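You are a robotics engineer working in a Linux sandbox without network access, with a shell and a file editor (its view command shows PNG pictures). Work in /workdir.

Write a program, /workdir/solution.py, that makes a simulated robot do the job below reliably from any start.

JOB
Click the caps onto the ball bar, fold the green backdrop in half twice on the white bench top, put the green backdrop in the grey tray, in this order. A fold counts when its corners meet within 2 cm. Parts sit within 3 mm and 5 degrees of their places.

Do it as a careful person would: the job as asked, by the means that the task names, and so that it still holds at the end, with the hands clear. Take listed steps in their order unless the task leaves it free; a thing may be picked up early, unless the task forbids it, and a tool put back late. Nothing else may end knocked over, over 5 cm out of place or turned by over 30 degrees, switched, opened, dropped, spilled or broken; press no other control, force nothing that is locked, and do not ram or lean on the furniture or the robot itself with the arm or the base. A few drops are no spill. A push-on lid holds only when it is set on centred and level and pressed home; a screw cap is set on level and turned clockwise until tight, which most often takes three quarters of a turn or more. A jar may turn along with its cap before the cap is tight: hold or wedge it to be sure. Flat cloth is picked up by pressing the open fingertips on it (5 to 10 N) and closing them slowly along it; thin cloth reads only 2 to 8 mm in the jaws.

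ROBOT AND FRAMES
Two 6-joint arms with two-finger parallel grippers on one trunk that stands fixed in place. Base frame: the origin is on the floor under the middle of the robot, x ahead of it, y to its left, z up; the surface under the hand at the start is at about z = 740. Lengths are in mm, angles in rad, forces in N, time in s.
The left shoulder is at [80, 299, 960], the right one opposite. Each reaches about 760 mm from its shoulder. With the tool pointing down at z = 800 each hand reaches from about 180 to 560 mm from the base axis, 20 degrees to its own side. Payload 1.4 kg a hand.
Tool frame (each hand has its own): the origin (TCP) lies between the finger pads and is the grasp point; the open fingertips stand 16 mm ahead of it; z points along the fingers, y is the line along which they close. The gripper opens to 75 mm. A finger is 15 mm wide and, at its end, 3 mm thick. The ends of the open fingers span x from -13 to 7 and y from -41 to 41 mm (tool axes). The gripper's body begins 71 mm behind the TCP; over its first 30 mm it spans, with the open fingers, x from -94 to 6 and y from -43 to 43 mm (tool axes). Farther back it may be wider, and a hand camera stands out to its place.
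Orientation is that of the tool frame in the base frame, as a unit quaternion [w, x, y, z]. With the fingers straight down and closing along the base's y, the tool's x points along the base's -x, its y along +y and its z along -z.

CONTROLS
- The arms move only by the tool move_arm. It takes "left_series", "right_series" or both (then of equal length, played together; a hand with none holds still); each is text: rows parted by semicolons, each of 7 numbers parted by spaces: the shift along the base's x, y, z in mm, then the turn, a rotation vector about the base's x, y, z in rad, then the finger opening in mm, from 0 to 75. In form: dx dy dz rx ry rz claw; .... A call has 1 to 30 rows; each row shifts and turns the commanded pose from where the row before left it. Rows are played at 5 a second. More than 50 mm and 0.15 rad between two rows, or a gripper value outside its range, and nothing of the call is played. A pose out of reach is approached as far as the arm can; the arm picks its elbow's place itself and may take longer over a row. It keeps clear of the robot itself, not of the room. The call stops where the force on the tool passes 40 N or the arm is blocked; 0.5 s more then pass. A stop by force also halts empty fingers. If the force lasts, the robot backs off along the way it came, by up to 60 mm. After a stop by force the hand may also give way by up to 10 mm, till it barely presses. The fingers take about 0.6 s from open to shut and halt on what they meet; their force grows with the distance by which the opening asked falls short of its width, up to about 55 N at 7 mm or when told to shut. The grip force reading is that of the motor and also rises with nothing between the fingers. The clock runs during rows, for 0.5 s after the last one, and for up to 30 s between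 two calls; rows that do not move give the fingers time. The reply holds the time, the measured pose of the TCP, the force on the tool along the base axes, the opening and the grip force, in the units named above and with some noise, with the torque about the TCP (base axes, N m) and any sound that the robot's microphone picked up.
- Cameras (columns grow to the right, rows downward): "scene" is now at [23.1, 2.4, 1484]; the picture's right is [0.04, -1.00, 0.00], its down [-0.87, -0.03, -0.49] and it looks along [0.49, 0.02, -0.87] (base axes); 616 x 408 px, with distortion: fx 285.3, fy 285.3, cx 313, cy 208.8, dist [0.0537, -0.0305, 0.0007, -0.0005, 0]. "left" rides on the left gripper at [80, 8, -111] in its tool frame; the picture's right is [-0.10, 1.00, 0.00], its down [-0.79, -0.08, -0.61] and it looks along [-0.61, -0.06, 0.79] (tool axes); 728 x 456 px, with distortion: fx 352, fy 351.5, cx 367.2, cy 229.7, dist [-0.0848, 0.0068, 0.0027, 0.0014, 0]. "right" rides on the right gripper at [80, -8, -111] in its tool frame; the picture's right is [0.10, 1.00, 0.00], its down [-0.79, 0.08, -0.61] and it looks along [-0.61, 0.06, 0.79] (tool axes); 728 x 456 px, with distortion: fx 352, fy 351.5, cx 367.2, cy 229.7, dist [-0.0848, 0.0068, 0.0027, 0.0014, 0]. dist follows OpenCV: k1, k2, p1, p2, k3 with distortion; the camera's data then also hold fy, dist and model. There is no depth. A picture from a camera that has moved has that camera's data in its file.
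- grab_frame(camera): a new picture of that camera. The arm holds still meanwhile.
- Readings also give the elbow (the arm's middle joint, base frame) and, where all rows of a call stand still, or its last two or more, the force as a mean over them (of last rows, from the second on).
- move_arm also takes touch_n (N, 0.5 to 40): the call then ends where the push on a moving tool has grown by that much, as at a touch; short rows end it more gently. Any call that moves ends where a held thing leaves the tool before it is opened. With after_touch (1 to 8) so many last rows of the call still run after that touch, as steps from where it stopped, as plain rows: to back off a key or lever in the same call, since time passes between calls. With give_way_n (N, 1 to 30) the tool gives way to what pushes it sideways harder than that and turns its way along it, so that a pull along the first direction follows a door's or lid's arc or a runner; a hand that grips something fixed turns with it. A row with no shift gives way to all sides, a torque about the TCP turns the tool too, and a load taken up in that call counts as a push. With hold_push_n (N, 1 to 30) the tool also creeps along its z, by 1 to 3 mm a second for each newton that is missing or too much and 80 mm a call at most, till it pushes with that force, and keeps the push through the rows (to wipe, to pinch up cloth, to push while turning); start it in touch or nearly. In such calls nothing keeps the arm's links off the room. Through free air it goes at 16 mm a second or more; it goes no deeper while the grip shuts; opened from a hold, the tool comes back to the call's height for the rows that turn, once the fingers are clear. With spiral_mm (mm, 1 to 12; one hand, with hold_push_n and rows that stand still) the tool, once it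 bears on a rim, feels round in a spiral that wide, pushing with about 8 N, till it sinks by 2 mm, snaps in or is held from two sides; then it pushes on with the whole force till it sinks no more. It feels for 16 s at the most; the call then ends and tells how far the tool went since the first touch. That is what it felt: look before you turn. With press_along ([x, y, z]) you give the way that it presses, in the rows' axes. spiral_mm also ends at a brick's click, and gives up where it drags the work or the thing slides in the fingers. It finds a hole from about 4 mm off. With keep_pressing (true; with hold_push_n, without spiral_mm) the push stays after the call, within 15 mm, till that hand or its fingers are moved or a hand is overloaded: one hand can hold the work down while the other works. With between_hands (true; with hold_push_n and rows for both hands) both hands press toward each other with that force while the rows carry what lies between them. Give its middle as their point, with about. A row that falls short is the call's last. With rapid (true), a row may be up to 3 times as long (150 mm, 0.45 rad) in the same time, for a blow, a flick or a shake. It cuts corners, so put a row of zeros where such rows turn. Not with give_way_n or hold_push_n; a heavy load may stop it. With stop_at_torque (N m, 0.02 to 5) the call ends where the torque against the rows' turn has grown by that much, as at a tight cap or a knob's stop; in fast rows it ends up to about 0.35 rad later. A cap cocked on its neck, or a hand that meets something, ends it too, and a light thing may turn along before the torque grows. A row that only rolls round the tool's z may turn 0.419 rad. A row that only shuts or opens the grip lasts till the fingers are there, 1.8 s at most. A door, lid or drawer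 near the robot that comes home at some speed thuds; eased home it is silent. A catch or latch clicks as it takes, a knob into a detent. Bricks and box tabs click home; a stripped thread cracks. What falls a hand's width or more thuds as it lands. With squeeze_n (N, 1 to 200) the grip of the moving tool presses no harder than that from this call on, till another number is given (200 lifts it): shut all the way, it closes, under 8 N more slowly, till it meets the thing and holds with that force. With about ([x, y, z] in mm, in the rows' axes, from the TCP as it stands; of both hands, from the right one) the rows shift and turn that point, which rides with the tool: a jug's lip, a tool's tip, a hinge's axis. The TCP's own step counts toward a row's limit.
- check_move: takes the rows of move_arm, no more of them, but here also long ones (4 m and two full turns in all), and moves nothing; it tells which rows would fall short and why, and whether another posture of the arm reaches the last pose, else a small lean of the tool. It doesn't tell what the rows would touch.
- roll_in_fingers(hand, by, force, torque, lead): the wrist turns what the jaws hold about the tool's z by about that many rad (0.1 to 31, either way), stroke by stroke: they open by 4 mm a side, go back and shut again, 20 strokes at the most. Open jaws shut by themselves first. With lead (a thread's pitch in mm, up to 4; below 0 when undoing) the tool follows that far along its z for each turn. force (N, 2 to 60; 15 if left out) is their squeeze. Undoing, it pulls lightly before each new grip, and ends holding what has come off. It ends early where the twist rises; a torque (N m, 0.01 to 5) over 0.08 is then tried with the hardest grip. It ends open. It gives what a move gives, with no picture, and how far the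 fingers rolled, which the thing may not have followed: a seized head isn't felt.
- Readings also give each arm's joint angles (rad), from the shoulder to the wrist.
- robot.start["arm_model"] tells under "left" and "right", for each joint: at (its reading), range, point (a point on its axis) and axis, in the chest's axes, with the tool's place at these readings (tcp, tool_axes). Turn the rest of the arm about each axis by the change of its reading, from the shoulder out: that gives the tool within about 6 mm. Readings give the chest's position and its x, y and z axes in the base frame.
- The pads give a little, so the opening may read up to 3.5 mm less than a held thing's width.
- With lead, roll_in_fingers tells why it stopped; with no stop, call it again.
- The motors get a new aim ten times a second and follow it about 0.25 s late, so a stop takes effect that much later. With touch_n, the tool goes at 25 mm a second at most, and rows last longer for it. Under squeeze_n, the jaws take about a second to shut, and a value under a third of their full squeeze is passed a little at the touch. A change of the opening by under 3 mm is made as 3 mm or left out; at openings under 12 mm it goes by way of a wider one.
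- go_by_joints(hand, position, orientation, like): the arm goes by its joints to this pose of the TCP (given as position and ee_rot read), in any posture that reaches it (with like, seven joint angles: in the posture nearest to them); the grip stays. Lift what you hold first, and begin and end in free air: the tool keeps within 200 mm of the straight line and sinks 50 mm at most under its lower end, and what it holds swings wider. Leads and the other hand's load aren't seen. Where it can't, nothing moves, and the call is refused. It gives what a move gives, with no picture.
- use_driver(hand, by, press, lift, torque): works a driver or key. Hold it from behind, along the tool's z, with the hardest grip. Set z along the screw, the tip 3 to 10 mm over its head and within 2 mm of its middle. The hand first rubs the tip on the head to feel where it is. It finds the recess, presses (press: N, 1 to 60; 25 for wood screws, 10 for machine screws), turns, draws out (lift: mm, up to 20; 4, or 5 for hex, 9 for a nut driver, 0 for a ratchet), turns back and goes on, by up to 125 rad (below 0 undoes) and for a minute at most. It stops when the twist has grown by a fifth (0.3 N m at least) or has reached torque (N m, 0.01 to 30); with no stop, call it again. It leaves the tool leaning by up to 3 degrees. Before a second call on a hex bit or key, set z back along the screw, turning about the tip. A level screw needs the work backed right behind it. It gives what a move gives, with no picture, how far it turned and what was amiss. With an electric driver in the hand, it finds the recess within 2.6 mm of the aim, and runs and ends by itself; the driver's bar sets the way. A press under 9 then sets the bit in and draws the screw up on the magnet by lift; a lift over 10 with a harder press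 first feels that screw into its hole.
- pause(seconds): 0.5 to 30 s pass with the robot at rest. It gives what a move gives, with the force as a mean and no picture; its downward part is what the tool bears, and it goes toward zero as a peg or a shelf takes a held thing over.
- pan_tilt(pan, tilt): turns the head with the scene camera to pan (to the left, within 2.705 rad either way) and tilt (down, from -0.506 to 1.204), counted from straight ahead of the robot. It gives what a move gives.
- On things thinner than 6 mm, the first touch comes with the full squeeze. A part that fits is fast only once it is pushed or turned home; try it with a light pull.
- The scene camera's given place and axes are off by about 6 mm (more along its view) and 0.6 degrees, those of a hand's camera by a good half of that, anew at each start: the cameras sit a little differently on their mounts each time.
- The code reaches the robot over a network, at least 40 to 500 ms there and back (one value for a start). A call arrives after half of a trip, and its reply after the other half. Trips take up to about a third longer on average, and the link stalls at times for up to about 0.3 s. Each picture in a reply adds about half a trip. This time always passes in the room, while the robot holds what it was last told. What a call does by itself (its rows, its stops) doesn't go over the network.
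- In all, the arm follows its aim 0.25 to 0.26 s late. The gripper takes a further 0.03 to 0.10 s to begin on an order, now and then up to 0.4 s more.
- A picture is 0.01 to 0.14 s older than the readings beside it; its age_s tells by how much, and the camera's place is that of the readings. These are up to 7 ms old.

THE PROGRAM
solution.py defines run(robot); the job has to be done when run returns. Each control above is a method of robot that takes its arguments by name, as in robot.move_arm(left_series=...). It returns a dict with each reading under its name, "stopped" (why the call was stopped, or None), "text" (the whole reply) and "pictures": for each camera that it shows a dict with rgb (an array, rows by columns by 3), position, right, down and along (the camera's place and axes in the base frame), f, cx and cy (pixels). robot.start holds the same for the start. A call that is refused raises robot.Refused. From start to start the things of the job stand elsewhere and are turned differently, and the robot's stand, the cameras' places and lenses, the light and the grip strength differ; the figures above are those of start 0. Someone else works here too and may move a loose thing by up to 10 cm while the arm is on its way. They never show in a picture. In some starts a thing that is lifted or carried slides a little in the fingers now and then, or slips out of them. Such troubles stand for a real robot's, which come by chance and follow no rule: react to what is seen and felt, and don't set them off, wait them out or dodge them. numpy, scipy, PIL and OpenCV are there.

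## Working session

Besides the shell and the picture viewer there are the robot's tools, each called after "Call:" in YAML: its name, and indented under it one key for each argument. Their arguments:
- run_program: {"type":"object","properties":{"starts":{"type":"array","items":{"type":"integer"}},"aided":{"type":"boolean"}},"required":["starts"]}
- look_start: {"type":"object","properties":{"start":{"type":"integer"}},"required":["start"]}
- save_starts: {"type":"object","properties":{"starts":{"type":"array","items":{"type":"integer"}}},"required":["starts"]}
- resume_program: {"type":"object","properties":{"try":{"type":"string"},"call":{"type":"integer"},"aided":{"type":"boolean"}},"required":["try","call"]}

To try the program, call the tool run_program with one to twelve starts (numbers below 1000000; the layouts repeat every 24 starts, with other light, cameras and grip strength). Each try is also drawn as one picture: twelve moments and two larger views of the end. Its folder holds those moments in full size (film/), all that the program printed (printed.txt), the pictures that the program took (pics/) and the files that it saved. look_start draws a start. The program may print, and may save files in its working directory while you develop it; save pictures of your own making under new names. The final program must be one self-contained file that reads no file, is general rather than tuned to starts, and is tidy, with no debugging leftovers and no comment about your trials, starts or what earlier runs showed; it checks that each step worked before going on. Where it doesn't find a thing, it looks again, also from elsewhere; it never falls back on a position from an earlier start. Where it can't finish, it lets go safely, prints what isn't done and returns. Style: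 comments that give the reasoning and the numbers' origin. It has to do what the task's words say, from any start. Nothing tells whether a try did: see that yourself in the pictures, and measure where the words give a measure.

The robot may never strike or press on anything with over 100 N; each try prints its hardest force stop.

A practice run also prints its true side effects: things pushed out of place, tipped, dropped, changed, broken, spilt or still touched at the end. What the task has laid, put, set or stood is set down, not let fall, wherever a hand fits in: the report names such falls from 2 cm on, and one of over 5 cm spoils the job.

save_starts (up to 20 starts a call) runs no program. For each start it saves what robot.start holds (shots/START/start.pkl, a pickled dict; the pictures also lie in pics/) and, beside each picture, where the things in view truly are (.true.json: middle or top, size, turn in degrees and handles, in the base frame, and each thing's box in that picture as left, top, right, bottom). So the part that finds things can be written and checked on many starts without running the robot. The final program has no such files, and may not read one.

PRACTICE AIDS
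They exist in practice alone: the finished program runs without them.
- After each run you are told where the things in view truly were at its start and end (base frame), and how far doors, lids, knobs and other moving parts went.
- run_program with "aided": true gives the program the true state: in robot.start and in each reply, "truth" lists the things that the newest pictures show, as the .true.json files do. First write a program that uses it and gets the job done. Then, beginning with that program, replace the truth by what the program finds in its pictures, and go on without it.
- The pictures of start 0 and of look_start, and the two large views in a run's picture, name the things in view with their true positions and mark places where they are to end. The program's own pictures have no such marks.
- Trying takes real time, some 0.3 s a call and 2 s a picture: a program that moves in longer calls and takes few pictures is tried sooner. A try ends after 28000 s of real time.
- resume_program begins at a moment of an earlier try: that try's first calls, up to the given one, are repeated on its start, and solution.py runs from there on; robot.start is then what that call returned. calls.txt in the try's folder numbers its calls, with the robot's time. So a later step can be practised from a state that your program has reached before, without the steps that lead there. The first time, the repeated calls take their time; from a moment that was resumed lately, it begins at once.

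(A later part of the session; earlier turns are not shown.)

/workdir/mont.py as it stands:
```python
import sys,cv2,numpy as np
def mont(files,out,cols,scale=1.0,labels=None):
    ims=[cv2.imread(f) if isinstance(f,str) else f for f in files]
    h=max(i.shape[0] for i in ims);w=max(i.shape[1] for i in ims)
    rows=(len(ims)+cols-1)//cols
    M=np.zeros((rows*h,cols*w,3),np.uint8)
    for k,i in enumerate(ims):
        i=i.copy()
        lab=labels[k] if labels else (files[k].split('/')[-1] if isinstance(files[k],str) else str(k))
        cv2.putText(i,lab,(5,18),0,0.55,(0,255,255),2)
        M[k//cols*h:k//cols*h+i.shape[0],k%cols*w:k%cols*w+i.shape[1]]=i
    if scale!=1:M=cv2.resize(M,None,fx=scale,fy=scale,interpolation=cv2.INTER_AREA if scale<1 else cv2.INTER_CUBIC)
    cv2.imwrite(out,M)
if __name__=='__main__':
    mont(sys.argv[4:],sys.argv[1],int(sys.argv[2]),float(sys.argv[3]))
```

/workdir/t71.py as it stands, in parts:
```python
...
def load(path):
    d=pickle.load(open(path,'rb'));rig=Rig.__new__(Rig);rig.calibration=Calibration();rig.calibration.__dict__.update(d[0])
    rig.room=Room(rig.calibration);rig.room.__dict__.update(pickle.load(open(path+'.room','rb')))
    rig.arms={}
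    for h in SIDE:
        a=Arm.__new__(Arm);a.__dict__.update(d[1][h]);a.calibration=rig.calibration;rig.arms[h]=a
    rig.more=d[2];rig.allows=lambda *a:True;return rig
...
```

Call:
run_program:
  starts: [233,41,6,18,15,14,20,22,2,3,9,12]
  aided: true

```text
start 233: the program ran to its end; ended at 421 s after 214 calls; force stops 0; side effects: none; picture: runs/221_start233/film.png
truly, at the start (base frame, mm): sphere cap middle [508.0, 433.0, 759.0], turned -56.0 degrees; sphere cap middle [333.0, 426.0, 759.0], turned -16.0 degrees; sphere cap middle [365.0, 503.0, 759.0], turned -76.0 degrees; sphere cap middle [437.0, 438.0, 759.0], turned -80.0 degrees; green backdrop middle [439.0, 61.0, 741.0], its own corners [[267.0, 233.0, 741.0], [306.0, -145.0, 741.0], [612.0, -111.0, 741.0], [570.0, 265.0, 742.0]], 99% lying open; white bench top top [498.0, -245.0, 740.0], turned -90.0 degrees; tray top [390.0, -287.0, 744.0], turned -96.0 degrees; ball bar middle [383.0, 340.0, 771.0], turned -90.0 degrees; grey tray middle [390.0, -287.0, 752.0], turned -96.0 degrees
truly, at the end (base frame, mm): sphere cap middle [278.0, 340.0, 783.0], turned 106.0 degrees; sphere cap middle [348.0, 340.0, 783.0], turned 124.0 degrees; sphere cap middle [488.0, 340.0, 783.0], turned -95.0 degrees; sphere cap middle [418.0, 340.0, 783.0], turned -83.0 degrees; green backdrop middle [439.0, 61.0, 741.0], its own corners [[267.0, 233.0, 741.0], [306.0, -145.0, 741.0], [612.0, -111.0, 741.0], [570.0, 265.0, 742.0]], 99% lying open; white bench top top [498.0, -245.0, 740.0], turned -90.0 degrees; tray top [390.0, -287.0, 744.0], turned -96.0 degrees; ball bar middle [383.0, 340.0, 771.0], turned -90.0 degrees; grey tray middle [390.0, -287.0, 752.0], turned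 -96.0 degrees; hexagon post middle [409.0, -496.0, 776.0], turned -90.0 degrees; hexagon post middle [351.0, -496.0, 776.0], turned -90.0 degrees; hexagon post middle [467.0, -496.0, 776.0], turned -90.0 degrees; hexagon post middle [525.0, -496.0, 776.0], turned -90.0 degrees; hexagon post middle [409.0, -554.0, 776.0], turned -90.0 degrees

start 41: the program ran to its end; ended at 601 s after 285 calls; force stops 0; side effects: none; picture: runs/221_start41/film.png
truly, at the start (base frame, mm): sphere cap middle [508.0, 433.0, 759.0], turned -56.0 degrees; sphere cap middle [333.0, 426.0, 759.0], turned -16.0 degrees; sphere cap middle [365.0, 503.0, 759.0], turned -76.0 degrees; sphere cap middle [437.0, 438.0, 759.0], turned -80.0 degrees; green backdrop middle [439.0, 61.0, 741.0], its own corners [[267.0, 233.0, 741.0], [306.0, -145.0, 741.0], [612.0, -111.0, 741.0], [570.0, 265.0, 742.0]], 99% lying open; white bench top top [498.0, -245.0, 740.0], turned -90.0 degrees; tray top [390.0, -287.0, 744.0], turned -96.0 degrees; ball bar middle [383.0, 340.0, 771.0], turned -90.0 degrees; grey tray middle [390.0, -287.0, 752.0], turned -96.0 degrees
truly, at the end (base frame, mm): sphere cap middle [348.0, 339.0, 783.0], turned -27.0 degrees; sphere cap middle [278.0, 339.0, 783.0], turned 75.0 degrees; sphere cap middle [488.0, 340.0, 783.0], turned -71.0 degrees; sphere cap middle [418.0, 339.0, 783.0], turned -84.0 degrees; green backdrop middle [439.0, 61.0, 741.0], its own corners [[267.0, 233.0, 741.0], [306.0, -145.0, 741.0], [612.0, -111.0, 741.0], [570.0, 265.0, 742.0]], 99% lying open; white bench top top [498.0, -245.0, 740.0], turned -90.0 degrees; tray top [390.0, -287.0, 744.0], turned -96.0 degrees; ball bar middle [383.0, 339.0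, 771.0], turned -90.0 degrees; grey tray middle [390.0, -287.0, 752.0], turned -96.0 degrees; hexagon post middle [409.0, -496.0, 776.0], turned -90.0 degrees; hexagon post middle [351.0, -496.0, 776.0], turned -90.0 degrees; hexagon post middle [467.0, -496.0, 776.0], turned -90.0 degrees; hexagon post middle [525.0, -496.0, 776.0], turned -90.0 degrees; hexagon post middle [409.0, -554.0, 776.0], turned -90.0 degrees

start 6: the program ran to its end; ended at 317 s after 174 calls; force stops 0; side effects: none; picture: runs/221_start6/film.png
truly, at the start (base frame, mm): sphere cap middle [308.0, 458.0, 759.0], turned -95.0 degrees; sphere cap middle [675.0, 287.0, 759.0], turned 16.0 degrees; sphere cap middle [237.0, 379.0, 759.0], turned 15.0 degrees; sphere cap middle [537.0, 457.0, 759.0], turned 102.0 degrees; green backdrop middle [433.0, 23.0, 741.0], its own corners [[256.0, 190.0, 741.0], [307.0, -187.0, 741.0], [612.0, -144.0, 741.0], [558.0, 231.0, 742.0]], 99% lying open; white bench top top [498.0, -295.0, 740.0], turned -90.0 degrees; tray top [404.0, -333.0, 744.0], turned -86.0 degrees; ball bar middle [383.0, 290.0, 771.0], turned -90.0 degrees; grey tray middle [404.0, -333.0, 752.0], turned -86.0 degrees
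truly, at the end (base frame, mm): sphere cap middle [418.0, 290.0, 783.0], turned 97.0 degrees; sphere cap middle [278.0, 290.0, 783.0], turned -74.0 degrees; sphere cap middle [488.0, 291.0, 783.0], turned 96.0 degrees; sphere cap middle [348.0, 290.0, 783.0], turned 116.0 degrees; green backdrop middle [433.0, 23.0, 741.0], its own corners [[256.0, 190.0, 741.0], [307.0, -187.0, 741.0], [612.0, -144.0, 741.0], [558.0, 231.0, 742.0]], 99% lying open; white bench top top [498.0, -295.0, 740.0], turned -90.0 degrees; tray top [404.0, -333.0, 744.0], turned -86.0 degrees; grey tray middle [404.0, -333.0, 752.0], turned -86.0 degrees; ball bar middle [383.0, 290.0, 771.0], turned -90.0 degrees; hexagon post middle [409.0, -546.0, 776.0], turned -90.0 degrees; hexagon post middle [351.0, -546.0, 776.0], turned -90.0 degrees; hexagon post middle [467.0, -546.0, 776.0], turned -90.0 degrees

start 18: the program ran to its end; ended at 546 s after 366 calls; force stops 2, the hardest at 40 N; side effects: none; picture: runs/221_start18/film.png
truly, at the start (base frame, mm): sphere cap middle [361.0, 476.0, 759.0], turned -163.0 degrees; sphere cap middle [566.0, 517.0, 759.0], turned -25.0 degrees; sphere cap middle [460.0, 465.0, 759.0], turned -28.0 degrees; sphere cap middle [412.0, 550.0, 759.0], turned -141.0 degrees; green backdrop middle [544.0, 105.0, 741.0], its own corners [[374.0, 279.0, 741.0], [409.0, -99.0, 741.0], [715.0, -69.0, 741.0], [677.0, 307.0, 742.0]], 99% lying open; white bench top top [598.0, -195.0, 740.0], turned -90.0 degrees; tray top [554.0, -236.0, 744.0], turned -95.0 degrees; ball bar middle [483.0, 390.0, 771.0], turned -90.0 degrees
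truly, at the end (base frame, mm): sphere cap middle [361.0, 476.0, 759.0], turned -163.0 degrees; sphere cap middle [566.0, 517.0, 759.0], turned -25.0 degrees; sphere cap middle [460.0, 465.0, 759.0], turned -28.0 degrees; sphere cap middle [412.0, 550.0, 759.0], turned -141.0 degrees; green backdrop middle [536.0, -212.0, 748.0], its own corners [[607.0, -119.0, 745.0], [608.0, -133.0, 755.0], [603.0, -124.0, 761.0], [607.0, -119.0, 749.0]], 26% lying open; white bench top top [598.0, -195.0, 740.0], turned -90.0 degrees; tray top [554.0, -236.0, 744.0], turned -95.0 degrees; hexagon post middle [451.0, -446.0, 776.0], turned -90.0 degrees; hexagon post middle [509.0, -446.0, 776.0], turned -90.0 degrees; ball bar middle [483.0, 390.0, 771.0], turned -90.0 degrees; hexagon post middle [451.0, -504.0, 776.0], turned -90.0 degrees; grey tray middle [554.0, -236.0, 752.0], turned -95.0 degrees; hexagon post middle [567.0, -446.0, 776.0], turned -90.0 degrees; hexagon post middle [509.0, -504.0, 776.0], turned -90.0 degrees; hexagon post middle [567.0, -504.0, 776.0], turned -90.0 degrees; post holder middle [538.0, -475.0, 747.0], turned -90.0 degrees

start 15: the program ran to its end; ended at 360 s after 215 calls; force stops 0; side effects: none; picture: runs/221_start15/film.png
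truly, at the start (base frame, mm): sphere cap middle [350.0, 372.0, 759.0], turned -45.0 degrees; sphere cap middle [578.0, 387.0, 759.0], turned 165.0 degrees; sphere cap middle [447.0, 442.0, 759.0], turned 16.0 degrees; sphere cap middle [781.0, 329.0, 759.0], turned -118.0 degrees; green backdrop middle [533.0, 34.0, 741.0], its own corners [[368.0, 212.0, 741.0], [393.0, -166.0, 741.0], [700.0, -145.0, 741.0], [672.0, 233.0, 742.0]], 99% lying open; white bench top top [598.0, -295.0, 740.0], turned -90.0 degrees; tray top [506.0, -340.0, 744.0], turned -98.0 degrees; ball bar middle [483.0, 290.0, 771.0], turned -90.0 degrees
truly, at the end (base frame, mm): sphere cap middle [350.0, 372.0, 759.0], turned -45.0 degrees; sphere cap middle [578.0, 387.0, 759.0], turned 165.0 degrees; sphere cap middle [447.0, 442.0, 759.0], turned 16.0 degrees; sphere cap middle [781.0, 329.0, 759.0], turned -118.0 degrees; green backdrop middle [522.0, -327.0, 749.0], its own corners [[593.0, -229.0, 745.0], [590.0, -245.0, 755.0], [588.0, -239.0, 755.0], [589.0, -232.0, 756.0]], 25% lying open; white bench top top [598.0, -295.0, 740.0], turned -90.0 degrees; tray top [506.0, -339.0, 744.0], turned -98.0 degrees; ball bar middle [483.0, 290.0, 771.0], turned -90.0 degrees; grey tray middle [506.0, -339.0, 752.0], turned -98.0 degrees

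start 14: the program ran to its end; ended at 349 s after 210 calls; force stops 0; side effects: none; picture: runs/221_start14/film.png
truly, at the start (base frame, mm): sphere cap middle [348.0, 418.0, 759.0], turned 40.0 degrees; sphere cap middle [507.0, 416.0, 759.0], turned -142.0 degrees; sphere cap middle [647.0, 445.0, 759.0], turned -14.0 degrees; sphere cap middle [434.0, 502.0, 759.0], turned 154.0 degrees; green backdrop middle [552.0, 63.0, 741.0], its own corners [[372.0, 226.0, 741.0], [430.0, -149.0, 741.0], [734.0, -100.0, 741.0], [673.0, 273.0, 742.0]], 99% lying open; white bench top top [598.0, -245.0, 740.0], turned -90.0 degrees; tray top [507.0, -312.0, 744.0], turned -95.0 degrees; ball bar middle [483.0, 340.0, 771.0], turned -90.0 degrees; grey tray middle [507.0, -312.0, 752.0], turned -95.0 degrees
truly, at the end (base frame, mm): sphere cap middle [348.0, 418.0, 759.0], turned 40.0 degrees; sphere cap middle [507.0, 416.0, 759.0], turned -142.0 degrees; sphere cap middle [647.0, 445.0, 759.0], turned -14.0 degrees; sphere cap middle [434.0, 502.0, 759.0], turned 154.0 degrees; green backdrop middle [535.0, -297.0, 748.0], its own corners [[602.0, -197.0, 745.0], [601.0, -210.0, 753.0], [599.0, -203.0, 750.0], [601.0, -197.0, 747.0]], 25% lying open; white bench top top [598.0, -245.0, 740.0], turned -90.0 degrees; tray top [507.0, -311.0, 744.0], turned -95.0 degrees; ball bar middle [483.0, 340.0, 771.0], turned -90.0 degrees; grey tray middle [507.0, -311.0, 752.0], turned -95.0 degrees; hexagon post middle [451.0, -496.0, 776.0], turned -90.0 degrees; hexagon post middle [509.0, -496.0, 776.0], turned -90.0 degrees

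start 20: the program ran to its end; ended at 319 s after 190 calls; force stops 0; side effects: none; picture: runs/221_start20/film.png
truly, at the start (base frame, mm): sphere cap middle [320.0, 382.0, 759.0], turned -110.0 degrees; sphere cap middle [403.0, 364.0, 759.0], turned -147.0 degrees; sphere cap middle [569.0, 369.0, 759.0], turned 33.0 degrees; sphere cap middle [496.0, 410.0, 759.0], turned -72.0 degrees; green backdrop middle [529.0, 22.0, 741.0], its own corners [[353.0, 189.0, 741.0], [402.0, -187.0, 741.0], [707.0, -145.0, 741.0], [654.0, 229.0, 742.0]], 99% lying open; white bench top top [548.0, -295.0, 740.0], turned -90.0 degrees; tray top [511.0, -373.0, 744.0], turned -92.0 degrees; ball bar middle [433.0, 290.0, 771.0], turned -90.0 degrees
truly, at the end (base frame, mm): sphere cap middle [320.0, 382.0, 759.0], turned -110.0 degrees; sphere cap middle [403.0, 364.0, 759.0], turned -147.0 degrees; sphere cap middle [569.0, 369.0, 759.0], turned 33.0 degrees; sphere cap middle [496.0, 410.0, 759.0], turned -72.0 degrees; green backdrop middle [526.0, -381.0, 749.0], its own corners [[589.0, -276.0, 745.0], [589.0, -297.0, 753.0], [576.0, -274.0, 753.0], [589.0, -282.0, 748.0]], 25% lying open; white bench top top [548.0, -295.0, 740.0], turned -90.0 degrees; tray top [511.0, -373.0, 744.0], turned -92.0 degrees; ball bar middle [433.0, 290.0, 771.0], turned -90.0 degrees; grey tray middle [511.0, -373.0, 752.0], turned -92.0 degrees

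start 22: the program ran to its end; ended at 391 s after 209 calls; force stops 0; side effects: none; picture: runs/221_start22/film.png
truly, at the start (base frame, mm): sphere cap middle [537.0, 354.0, 759.0], turned -4.0 degrees; sphere cap middle [519.0, 467.0, 759.0], turned 0.0 degrees; sphere cap middle [398.0, 358.0, 759.0], turned -22.0 degrees; sphere cap middle [747.0, 352.0, 759.0], turned 144.0 degrees; green backdrop middle [540.0, 39.0, 741.0], its own corners [[379.0, 221.0, 741.0], [396.0, -159.0, 741.0], [703.0, -143.0, 741.0], [683.0, 235.0, 742.0]], 99% lying open; white bench top top [598.0, -295.0, 740.0], turned -90.0 degrees; tray top [598.0, -346.0, 744.0], turned -97.0 degrees; ball bar middle [483.0, 290.0, 771.0], turned -90.0 degrees
truly, at the end (base frame, mm): sphere cap middle [537.0, 354.0, 759.0], turned -4.0 degrees; sphere cap middle [519.0, 467.0, 759.0], turned 0.0 degrees; sphere cap middle [398.0, 358.0, 759.0], turned -22.0 degrees; sphere cap middle [747.0, 352.0, 759.0], turned 144.0 degrees; green backdrop middle [560.0, -352.0, 748.0], its own corners [[646.0, -270.0, 745.0], [645.0, -278.0, 752.0], [644.0, -269.0, 749.0], [645.0, -273.0, 747.0]], 25% lying open; white bench top top [598.0, -295.0, 740.0], turned -90.0 degrees; tray top [598.0, -346.0, 744.0], turned -97.0 degrees; ball bar middle [483.0, 290.0, 771.0], turned -90.0 degrees

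start 2: the program ran to its end; ended at 410 s after 229 calls; force stops 0; side effects: none; picture: runs/221_start2/film.png
truly, at the start (base frame, mm): sphere cap middle [546.0, 408.0, 759.0], turned -100.0 degrees; sphere cap middle [461.0, 504.0, 759.0], turned 75.0 degrees; sphere cap middle [641.0, 464.0, 759.0], turned -38.0 degrees; sphere cap middle [444.0, 432.0, 759.0], turned -157.0 degrees; green backdrop middle [492.0, 82.0, 741.0], its own corners [[313.0, 247.0, 741.0], [368.0, -129.0, 741.0], [673.0, -83.0, 741.0], [615.0, 291.0, 742.0]], 99% lying open; white bench top top [598.0, -245.0, 740.0], turned -90.0 degrees; tray top [565.0, -274.0, 744.0], turned -85.0 degrees; ball bar middle [483.0, 340.0, 771.0], turned -90.0 degrees
truly, at the end (base frame, mm): sphere cap middle [546.0, 408.0, 759.0], turned -100.0 degrees; sphere cap middle [461.0, 504.0, 759.0], turned 75.0 degrees; sphere cap middle [641.0, 464.0, 759.0], turned -38.0 degrees; sphere cap middle [444.0, 432.0, 759.0], turned -157.0 degrees; green backdrop middle [563.0, -294.0, 749.0], its own corners [[627.0, -191.0, 745.0], [622.0, -206.0, 758.0], [626.0, -199.0, 752.0], [627.0, -193.0, 747.0]], 25% lying open; white bench top top [598.0, -245.0, 740.0], turned -90.0 degrees; tray top [565.0, -274.0, 744.0], turned -85.0 degrees; ball bar middle [483.0, 340.0, 771.0], turned -90.0 degrees; hexagon post middle [451.0, -496.0, 776.0], turned -90.0 degrees; grey tray middle [565.0, -274.0, 752.0], turned -85.0 degrees; hexagon post middle [509.0, -496.0, 776.0], turned -90.0 degrees

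start 3: the program ran to its end; ended at 328 s after 184 calls; force stops 0; side effects: none; picture: runs/221_start3/film.png
truly, at the start (base frame, mm): sphere cap middle [516.0, 562.0, 759.0], turned -4.0 degrees; sphere cap middle [274.0, 516.0, 759.0], turned 90.0 degrees; sphere cap middle [376.0, 471.0, 759.0], turned 172.0 degrees; sphere cap middle [659.0, 474.0, 759.0], turned 48.0 degrees; green backdrop middle [440.0, 135.0, 741.0], its own corners [[278.0, 316.0, 741.0], [296.0, -63.0, 741.0], [604.0, -47.0, 741.0], [582.0, 331.0, 742.0]], 98% lying open; white bench top top [548.0, -195.0, 740.0], turned -90.0 degrees; tray top [536.0, -239.0, 744.0], turned -91.0 degrees; ball bar middle [433.0, 390.0, 771.0], turned -90.0 degrees; grey tray middle [536.0, -239.0, 752.0], turned -91.0 degrees
truly, at the end (base frame, mm): sphere cap middle [516.0, 562.0, 759.0], turned -4.0 degrees; sphere cap middle [274.0, 516.0, 759.0], turned 90.0 degrees; sphere cap middle [376.0, 471.0, 759.0], turned 172.0 degrees; sphere cap middle [659.0, 474.0, 759.0], turned 48.0 degrees; green backdrop middle [539.0, -246.0, 748.0], its own corners [[618.0, -161.0, 745.0], [622.0, -164.0, 752.0], [621.0, -159.0, 749.0], [618.0, -163.0, 747.0]], 25% lying open; white bench top top [548.0, -195.0, 740.0], turned -90.0 degrees; tray top [536.0, -239.0, 744.0], turned -91.0 degrees; hexagon post middle [401.0, -446.0, 776.0], turned -90.0 degrees; hexagon post middle [459.0, -446.0, 776.0], turned -90.0 degrees; ball bar middle [433.0, 390.0, 771.0], turned -90.0 degrees; hexagon post middle [517.0, -446.0, 776.0], turned -90.0 degrees; grey tray middle [536.0, -239.0, 752.0], turned -91.0 degrees; hexagon post middle [401.0, -504.0, 776.0], turned -90.0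 degrees; hexagon post middle [459.0, -504.0, 776.0], turned -90.0 degrees; hexagon post middle [575.0, -446.0, 776.0], turned -90.0 degrees; hexagon post middle [517.0, -504.0, 776.0], turned -90.0 degrees

start 9: the program ran to its end; ended at 359 s after 202 calls; force stops 0; side effects: none; picture: runs/221_start9/film.png
truly, at the start (base frame, mm): sphere cap middle [479.0, 461.0, 759.0], turned -106.0 degrees; sphere cap middle [410.0, 474.0, 759.0], turned -73.0 degrees; sphere cap middle [641.0, 430.0, 759.0], turned 80.0 degrees; sphere cap middle [327.0, 423.0, 759.0], turned 62.0 degrees; green backdrop middle [524.0, 84.0, 741.0], its own corners [[344.0, 247.0, 741.0], [402.0, -128.0, 741.0], [706.0, -79.0, 741.0], [645.0, 294.0, 742.0]], 99% lying open; white bench top top [548.0, -245.0, 740.0], turned -90.0 degrees; tray top [513.0, -323.0, 744.0], turned -87.0 degrees; ball bar middle [433.0, 340.0, 771.0], turned -90.0 degrees
truly, at the end (base frame, mm): sphere cap middle [479.0, 461.0, 759.0], turned -106.0 degrees; sphere cap middle [410.0, 474.0, 759.0], turned -73.0 degrees; sphere cap middle [641.0, 430.0, 759.0], turned 80.0 degrees; sphere cap middle [327.0, 423.0, 759.0], turned 62.0 degrees; green backdrop middle [530.0, -330.0, 749.0], its own corners [[584.0, -227.0, 745.0], [590.0, -234.0, 754.0], [587.0, -225.0, 752.0], [584.0, -230.0, 748.0]], 25% lying open; white bench top top [548.0, -245.0, 740.0], turned -90.0 degrees; tray top [513.0, -323.0, 744.0], turned -87.0 degrees; ball bar middle [433.0, 340.0, 771.0], turned -90.0 degrees; grey tray middle [513.0, -323.0, 752.0], turned -87.0 degrees; hexagon post middle [401.0, -496.0, 776.0], turned -90.0 degrees; hexagon post middle [459.0, -496.0, 776.0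], turned -90.0 degrees; hexagon post middle [517.0, -496.0, 776.0], turned -90.0 degrees

start 12: the program ran to its end; ended at 401 s after 213 calls; force stops 0; side effects: none; picture: runs/221_start12/film.png
truly, at the start (base frame, mm): sphere cap middle [311.0, 491.0, 759.0], turned -34.0 degrees; sphere cap middle [412.0, 504.0, 759.0], turned -173.0 degrees; sphere cap middle [715.0, 315.0, 759.0], turned 50.0 degrees; sphere cap middle [403.0, 431.0, 759.0], turned -46.0 degrees; green backdrop middle [441.0, 65.0, 741.0], its own corners [[277.0, 244.0, 741.0], [300.0, -135.0, 741.0], [607.0, -114.0, 741.0], [581.0, 263.0, 742.0]], 99% lying open; white bench top top [548.0, -245.0, 740.0], turned -90.0 degrees; tray top [549.0, -313.0, 744.0], turned -99.0 degrees; ball bar middle [433.0, 340.0, 771.0], turned -90.0 degrees
truly, at the end (base frame, mm): sphere cap middle [311.0, 491.0, 759.0], turned -34.0 degrees; sphere cap middle [412.0, 504.0, 759.0], turned -173.0 degrees; sphere cap middle [715.0, 315.0, 759.0], turned 50.0 degrees; sphere cap middle [403.0, 431.0, 759.0], turned -46.0 degrees; green backdrop middle [533.0, -295.0, 748.0], its own corners [[608.0, -199.0, 745.0], [611.0, -215.0, 753.0], [608.0, -207.0, 751.0], [607.0, -208.0, 748.0]], 26% lying open; white bench top top [548.0, -245.0, 740.0], turned -90.0 degrees; tray top [549.0, -313.0, 744.0], turned -99.0 degrees; ball bar middle [433.0, 340.0, 771.0], turned -90.0 degrees; hexagon post middle [401.0, -496.0, 776.0], turned -90.0 degrees; hexagon post middle [459.0, -496.0, 776.0], turned -90.0 degrees; grey tray middle [549.0, -313.0, 752.0], turned -99.0 degrees; hexagon post middle [517.0, -496.0, 776.0], turned -90.0 degrees
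```

```bash
cd /workdir; for s in 18 15 14 20 22 2 3 9 12; do echo "== $s"; grep -E "true0.*MAX|slung|EXC|STOP|stagger|squared|hooked|REPLY" runs/221_start$s/log.txt | uniq | sed -E 's/top 7/t/; s/, /,/g; s/\[[0-9]+,-?[0-9]+,7[0-9]+\] //; s/\[\[[0-9]{3}.*//' | cut -c1-130; done; grep -E "STOP|EXC|shove|slide|lost|drop|take" runs/221_start41/log.txt | cut -c1-160 | head -20
```

```text
== 18
  hooked L12 draw36 r3 miss0.1 w3.6 
  true0 [[-4,-4,7],[-3,-2,5],[0,-2,2]] MAX 9 t57.0
  slung w5.0 [[-2,-12,8],[-3,-4,5],[1,-2,2]] MAX 14 t70.0
  true0 [[-1,-12,8],[-3,-4,5],[1,-2,2]] MAX 14 t65.0
  REPLY 319.3 ['stopped in row 5 (right hand): the force on the tool passed its limit at 40 N (the readings are from after the sto
STOPPED stopped in row 5 (right hand): the force on the tool passed its limit at 40 N (the readings are from after the stop); the 
  true0 [[-1,-12,8],[-3,-4,5],[1,-2,2]] MAX 14 t61.0
  true0 [[-2,-13,8],[-3,-5,5],[1,-3,2]] MAX 15 t60.0
  REPLY 363.6 ['stopped in row 7 (right hand): the force on the tool passed its limit at 40 N (the readings are from after the sto
STOPPED stopped in row 7 (right hand): the force on the tool passed its limit at 40 N (the readings are from after the stop); the 
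  true0 [[-2,-13,8],[-4,-5,5],[0,-3,2]] MAX 15 t60.0
  true0 [[-2,-13,8],[-3,-5,5],[1,-3,2]] MAX 15 t60.0
  true0 [[-2,-13,8],[-4,-4,5],[0,-3,2]] MAX 15 t59.0
  slung w8.7 [[-1,-13,8],[-3,-5,5],[1,-2,2]] MAX 15 t76.0
  true0 [[-2,-25,8],[-3,-11,4],[0,-2,2]] MAX 26 t69.0
  stagger 24.5 {2,3} gap36 [[-2,-25,8],[-3,-11,4],[0,-2,2]] MAX 26 t69.0
  squared at 6.604083885829041
  true0 [[1,-14,10],[-4,-5,16],[0,0,4]] MAX 17 t68.0
== 15
  hooked L0 draw9 r10 miss-0.1 w4.2 
  true0 [[-4,-7,8],[-3,0,6],[-1,-3,2]] MAX 11 t57.0
  slung w3.8 [[-4,-9,8],[-3,-1,7],[-1,-3,2]] MAX 12 t69.0
  true0 [[-4,-10,8],[-3,-1,7],[-1,-3,2]] MAX 13 t62.0
  slung w8.6 [[-4,-9,8],[-3,0,7],[-1,-2,2]] MAX 12 t72.0
  true0 [[-2,-23,8],[-3,-15,6],[-2,-8,3]] MAX 24 t71.0
  stagger 22.5 {1,2,3} gap24 [[-2,-23,8],[-3,-15,6],[-2,-8,3]] MAX 24 t71.0
  squared at 3.314405577571037
  true0 [[-3,-16,10],[-5,-10,10],[-4,-3,11]] MAX 19 t69.0
== 14
  hooked L4 draw39 r10 miss0.1 w4.3 
  true0 [[1,-11,9],[-1,-3,5],[0,-3,2]] MAX 14 t56.0
  slung w7.0 [[2,-12,8],[0,-3,6],[1,-3,2]] MAX 14 t76.0
  true0 [[-1,-16,8],[-2,-8,5],[0,-2,2]] MAX 17 t72.0
  stagger 17.0 {2,3} gap25 [[-1,-16,8],[-2,-8,5],[0,-2,2]] MAX 17 t72.0
  squared at -0.3005389650417527
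  true0 [[-1,-13,8],[-3,-6,5],[-1,0,2]] MAX 15 t68.0
== 20
  hooked L0 draw17 r10 miss0.3 w5.7 
  true0 [[-6,-11,8],[-13,7,6],[0,-4,2]] MAX 19 t61.0
  slung w8.4 [[-4,-15,9],[-14,5,6],[1,-4,2]] MAX 22 t73.0
  true0 [[0,-21,8],[-13,2,8],[0,-6,3]] MAX 26 t72.0
  stagger 0 {1,2} gap24 [[0,-21,8],[-13,2,8],[0,-6,3]] MAX 26 t72.0
  true0 [[0,-21,8],[-13,2,8],[0,-6,3]] MAX 26 t72.0
== 22
  hooked L0 draw8 r10 miss-0.0 w5.9 
  true0 [[-2,-4,8],[-2,1,4],[0,-3,2]] MAX 9 t55.0
  slung w8.8 [[-2,-5,8],[-2,1,4],[0,-3,2]] MAX 9 t71.0
  true0 [[-1,-8,7],[-2,1,4],[-1,-3,2]] MAX 10 t69.0
  stagger 0 {2} gap43 [[-1,-8,7],[-2,1,4],[-1,-3,2]] MAX 10 t69.0
  true0 [[-1,-8,7],[-2,1,4],[-1,-3,2]] MAX 10 t69.0
== 2
  hooked L4 draw26 r10 miss-0.6 w3.0 
  true0 [[-7,-7,13],[0,-1,6],[1,-3,2]] MAX 16 t58.0
  slung w4.0 [[-6,-8,13],[0,-2,7],[1,-3,2]] MAX 16 t72.0
  true0 [[-6,-8,13],[0,-1,6],[1,-4,2]] MAX 16 t70.0
  slung w7.3 [[-4,-9,13],[0,-1,7],[1,-3,2]] MAX 16 t80.0
  true0 [[-5,-15,13],[-1,-8,7],[0,-2,2]] MAX 20 t72.0
  stagger 15.5 {2,3} gap47 [[-5,-15,13],[-1,-8,7],[0,-2,2]] MAX 20 t72.0
  true0 [[-5,-15,13],[-1,-8,7],[0,-2,2]] MAX 20 t72.0
== 3
  hooked L8 draw49 r10 miss0.3 w4.2 
  true0 [[5,-5,8],[4,1,4],[1,-3,2]] MAX 10 t57.0
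  slung w8.0 [[5,-5,8],[3,1,5],[1,-3,2]] MAX 10 t71.0
  true0 [[4,-3,7],[3,2,4],[0,-2,2]] MAX 8 t65.0
  stagger 7.0 {2,3} gap44 [[4,-3,7],[3,2,4],[0,-2,2]] MAX 8 t65.0
  true0 [[4,-3,7],[3,2,4],[0,-2,2]] MAX 8 t65.0
== 9
  hooked L0 draw57 r10 miss0.4 w3.7 
  true0 [[3,-10,9],[4,1,8],[1,-4,2]] MAX 13 t60.0
  slung w8.5 [[4,-8,9],[4,2,8],[1,-3,2]] MAX 12 t71.0
  REPLY 343.8 ["right hand out of reach,approached as far as the arm can: row 1 (row 1: the arm can't take that pose from this pos
STOPPED a pose was out of reach
  true0 [[6,-7,9],[3,2,7],[0,-3,3]] MAX 12 t68.0
  stagger 10.0 {1,2,3} gap32 [[6,-7,9],[3,2,7],[0,-3,3]] MAX 12 t68.0
  true0 [[6,-7,9],[3,2,7],[0,-3,3]] MAX 12 t68.0
== 12
  hooked L0 draw32 r10 miss-0.4 w6.3 
  true0 [[-1,-4,8],[0,-2,6],[-1,-3,2]] MAX 9 t57.0
  slung w7.0 [[0,-6,8],[1,-2,7],[0,-3,2]] MAX 10 t69.0
  true0 [[1,-16,8],[0,-8,6],[-2,-9,3]] MAX 17 t72.0
  stagger 16.5 {2,3} gap19 [[1,-16,8],[0,-8,6],[-2,-9,3]] MAX 17 t72.0
  squared at -1.9659483428266213
  true0 [[3,-16,8],[0,-8,6],[-1,-9,3]] MAX 18 t70.0
  take [95.  8.  1.] direct -0.11578952793337734 pick 11.804686177996787 11.81617622744162
  take [-90.   0.   1.] direct 3.699582283502002 pick 11.673046616201061 11.768760894863231
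  take [-45.   8.   1.] direct 11.478395248315476 pick 11.31817669960404 11.630366055305439
  take [-45.   0.   5.] direct 11.518216189984608 pick 11.278429368933791 11.69618314134523
  take [-90.   0.   1.] direct 1.8054931280526083 pick 11.466326217710535 11.628250592020683
  take [100.   0.   1.] direct -9.0 pick 11.765905843865786 11.769180093981788
  take [-45.   8.   1.] direct 11.517329033001442 pick 11.503326140249769 11.582361788671616
  take [-45.   8.   1.] direct 11.565149155992687 pick 11.5495195572465 11.626903589053907
  take [-45.   8.   1.] direct 11.543183590587926 pick 11.521549068888186 11.64827400329072
```

```bash
cd /workdir && sed -n '/slung w5.0/,/slung w8.7/p' runs/221_start18/log.txt | cut -c1-330 | grep -v "tray scene\|where"; grep -A3 -B5 "REPLY" runs/221_start9/log.txt | cut -c1-330; f=""; for s in 20 22; do f="$f $(ls runs/221_start$s/pics/*right.png | tail -1)"; done; python3 mont.py v/a.png 2 1 $f
```

```text
  slung w5.0 [513, 184, 741] [[-2, -12, 8], [-3, -4, 5], [1, -2, 2]] MAX 14 top 770.0
survey 307.7 2 [442.4 104.    6.1] [153.7 189.2] 0.91
  true0 [510, 203, 741] [[-1, -12, 8], [-3, -4, 5], [1, -2, 2]] MAX 14 top 765.0
  sides right {1} [  0.    0.    1.2  -9.9   2.5 -27.1   0.    0. ] ['', '', '', [0, 1]]
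  REPLY 319.3 ['stopped in row 5 (right hand): the force on the tool passed its limit at 40 N (the readings are from after the stop); the commanded pose is now the measured one'] ('left', array([ 0. , -0.2,  0.1]), [0.03, -0.23, 1.51, 0.94, 1.6, 0.03], array([ 401.3,  291.3, 1152.4])) ('right', array([-6.3, -4.5, -0.5]), [0.64, 
STOPPED stopped in row 5 (right hand): the force on the tool passed its limit at 40 N (the readings are from after the stop); the commanded pose is now the measured one
survey 325.7 2 [442.  104.1   5.7] [154.6 189. ] 0.93
  true0 [510, 203, 741] [[-1, -12, 8], [-3, -4, 5], [1, -2, 2]] MAX 14 top 761.0
  sides right {1} [  0.    0.    1.2 -11.4   1.5 -16.    0.    0. ] ['', '', '', [0, 1]]
  press right [-6.  -3.3  3.4] [-1.   1.   0.4] 16.7
survey 344.1 2 [440.2 102.6   4.5] [154.6 190. ] 0.93
  true0 [510, 201, 741] [[-2, -13, 8], [-3, -5, 5], [1, -3, 2]] MAX 15 top 760.0
  sides right set() [0. 0. 0. 0. 0. 0. 0. 0.] ['', '', '', [0, 1]]
  sides scene {0, 1, 2, 3} [-0.2 -0.3  0.3 -3.5 -1.8  9.9  0.1  0. ] ['', '', '', [0, 1]]
  press right [-4.  -2.3  7. ] [-0.5  0.1  0.1] 20.2
  bite 56.153305350757556 31
  REPLY 363.6 ['stopped in row 7 (right hand): the force on the tool passed its limit at 40 N (the readings are from after the stop); the commanded pose is now the measured one'] ('left', array([-0.2, -0.4, -0.1]), [0.03, -0.23, 1.51, 0.94, 1.6, 0.03], array([ 401.1,  291.3, 1151.6])) ('right', array([-4.2, -3.7,  0.3]), [0.68, 
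STOPPED stopped in row 7 (right hand): the force on the tool passed its limit at 40 N (the readings are from after the stop); the commanded pose is now the measured one
survey 370.3 2 [441.3 105.5   4.3] [154.7 189.9] 0.94
  true0 [512, 204, 741] [[-2, -13, 8], [-4, -5, 5], [0, -3, 2]] MAX 15 top 760.0
  sides right set() [ 0.  0.  0. -0.  0.  0.  0.  0.] ['', '', '', [-1, 1]]
  sides scene {0, 1, 2, 3} [-0.1  0.   0.2 -1.9 -0.9  4.5  0.1 -0.2] ['', '', '', [-1, 1]]
  press right [ 0.3  0.1 16.6] [ 1.  -1.5 -0.1] 23.2
  bite 54.66832155773976 31
  press right [4.7 4.5 3.3] [ 1.8 -3.1  0.2] 16.2
survey 396.8 2 [436.  100.6   2. ] [154.8 191.1] 0.93
  true0 [510, 197, 741] [[-2, -13, 8], [-3, -5, 5], [1, -3, 2]] MAX 15 top 760.0
  sides right {1, 2} [  0.    0.    0.3  -8.3 -20.7  -8.5 -27.3  -0.5] ['', '', '', [-25, 5]]
  press right [-5.8 -3.7  0.2] [-1.1  0.7  0.1] 19.4
survey 415.0 2 [440.9 107.9   2.8] [155.3 191.1] 0.94
  true0 [514, 205, 741] [[-2, -13, 8], [-4, -4, 5], [0, -3, 2]] MAX 15 top 759.0
  sides right {1} [  0.    0.    0.8 -17.6   1.  -18.3   0.    0. ] ['', '', '', [-1, 1]]
  press right [-6.1 -3.3 -0. ] [-1.   0.5  0.2] 17.6
survey 433.5 2 [440.8 107.8   2.8] [155.2 191.2] 0.94
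  true0 [514, 205, 741] [[-2, -13, 8], [-4, -4, 5], [0, -3, 2]] MAX 15 top 759.0
  sides right {1} [  0.    0.    0.7 -15.    0.8 -15.6   0.    0. ] ['', '', '', [-1, 1]]
  press right [-2.1 -4.4 -0.3] [-0.6  0.1 -0. ] 20.6
survey 452.0 2 [440.9 107.8   2.8] [155.2 191.1] 0.94
  true0 [514, 205, 741] [[-2, -13, 8], [-4, -4, 5], [0, -3, 2]] MAX 15 top 759.0
  sides right {1} [  0.    0.    0.5 -11.7   0.6 -11.8   0.    0. ] ['', '', '', [-1, 1]]
  press right [-4.9 -1.5 -0.2] [-0.7  0.4  0.2] 19.9
  bite 49.87169326621131 13
  press right [-0.   0.9 -0.1] [-0.  -0.8  0.1] 17.1
  bite 57.8138256114471 31
  press right [ 0.7 -3.3  0.6] [-0.  -0.2 -0.5] 17.0
  bite 58.13986167319807 31
  press right [-9.5 -5.8  1.9] [-1.4  1.2  0. ] 20.3
  bite 54.80741711122937 31
  press right [-1.1 -2.  -1.1] [ 0.2 -0.8 -0.1] 16.8
  bite 65.95955148279985 30
  slung w8.7 [495, 213, 741] [[-1, -13, 8], [-3, -5, 5], [1, -2, 2]] MAX 15 top 776.0
  press right [-0.7 -0.5  0.3] [-0.5 -0.  -0.1] 17.8
  bite 54.681263085181136 31
  slung w8.5 [543, 64, 741] [[4, -8, 9], [4, 2, 8], [1, -3, 2]] MAX 12 top 771.0
  way 25.0 [5, 0] [5, 0] [5, 16] [7, 55] [7, 55] [5, 55] [5, 55] [5, 5]
  Tdown [584, -228, 745] [[6, -6, 9], [3, 3, 7], [0, -2, 3]] MAX 12 top 789.0
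  REPLY 343.8 ["right hand out of reach, approached as far as the arm can: row 1 (row 1: the arm can't take that pose from this posture; short by 0.0 mm and 0.052 rad)"]
STOPPED a pose was out of reach
  tray scene [ 509.9 -319.9    3.2] (88, 88, 98)
survey 349.2 2 [ 529.3 -332.    10.5] [160.1 189.4] 0.93
```

View /workdir/v/a.png

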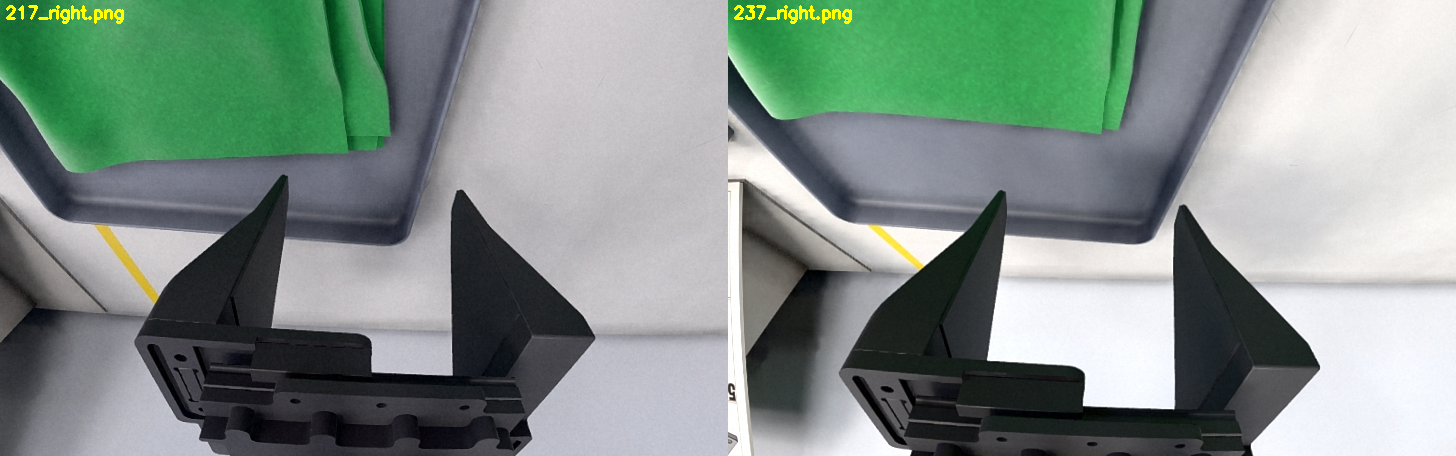

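```bash
cd /workdir && grep "REPLY" runs/221_start18/log.txt | sed -E "s/.*\('right'/right/"; grep -n "" runs/221_start18/calls.txt | awk '$2>300 && $2<366' | grep grab | tr '\n' ';'; ls runs/221_start18/pics/*.png | sed 's/.*\///' | awk -F_ '$1>225 && $1<290' | tr '\n' ' '
```

```text
right, array([-6.3, -4.5, -0.5]), [0.64, 1.3, 0.61, 1.18, 1.61, 0.49], array([448.7,  13.3, 763. ]))
right, array([-4.2, -3.7,  0.3]), [0.68, 1.44, 0.38, 1.27, 1.62, 0.56], array([443.8,  38. , 749.2]))
189:189 300.3 s grab_frame;194:194 307.8 s grab_frame;197:197 312.6 s grab_frame;207:207 325.8 s grab_frame;210:210 330.5 s grab_frame;216:216 337.5 s grab_frame;220:220 344.2 s grab_frame;223:223 348.9 s grab_frame;224:224 349.1 s grab_frame;230:230 356.1 s grab_frame;235_scene.png 238_right.png 244_right.png 249_scene.png 252_right.png 253_scene.png 259_right.png 271_scene.png 274_right.png 275_scene.png 281_right.png 288_right.png 
```

```bash
cd /workdir/runs/221_start18/pics && ls *.png | sed 's/.*\///' | awk -F_ '$1>205 && $1<240' | tr '\n' ' '; cd /workdir; f=$(ls runs/221_start18/pics/*right.png | awk -F'[/_]' '$5>205 && $5<260' | tail -6); python3 mont.py v/a.png 3 0.65 $f; python3 -c "
import pickle;d=pickle.load(open('shots/18/start.pkl','rb'));print([j['range'] for j in d['arm_model']['right']['joints']] if 'joints' in d['arm_model']['right'] else d['arm_model']['right'])"
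```

```text
207_right.png 213_right.png 215_right.png 221_scene.png 224_right.png 235_scene.png 238_right.png {'at': [0.92747, 0.5976, 0.0, 1.09432, 1.44321, 1.5612, 0.90862], 'range': [[-2.58309, 3.01942], [-1.53589, 2.05949], [0.0, 0.0], [0.03491, 3.05433], [-1.53589, 1.53589], [0.03491, 3.10669], [-2.05949, 2.05949]], 'point': [[60.0, -300.0, -40.9], [72.0, -284.0, 0.0], [72.0, -284.0, 0.0], [161.1, -165.1, 218.2], [311.3, 35.2, 248.2], [335.4, 67.2, 174.5], [311.5, 36.0, 138.9]], 'axis': [[0.0, 0.0, 1.0], [-0.8001, 0.5999, 0.0], [0.0, 0.0, 0.0], [-0.8001, 0.5999, 0.0], [-0.8001, 0.5999, 0.0], [-0.5999, -0.8, -0.0065], [-0.0038, 0.011, -0.9999]], 'slides': [False, False, False, False, False, False, False], 'tcp': [267.0, 36.6, 8.1], 'tool_axes': [[-0.9998, -0.0188, 0.0036], [-0.0188, 0.9998, 0.0111], [-0.0038, 0.011, -0.9999]]}
```

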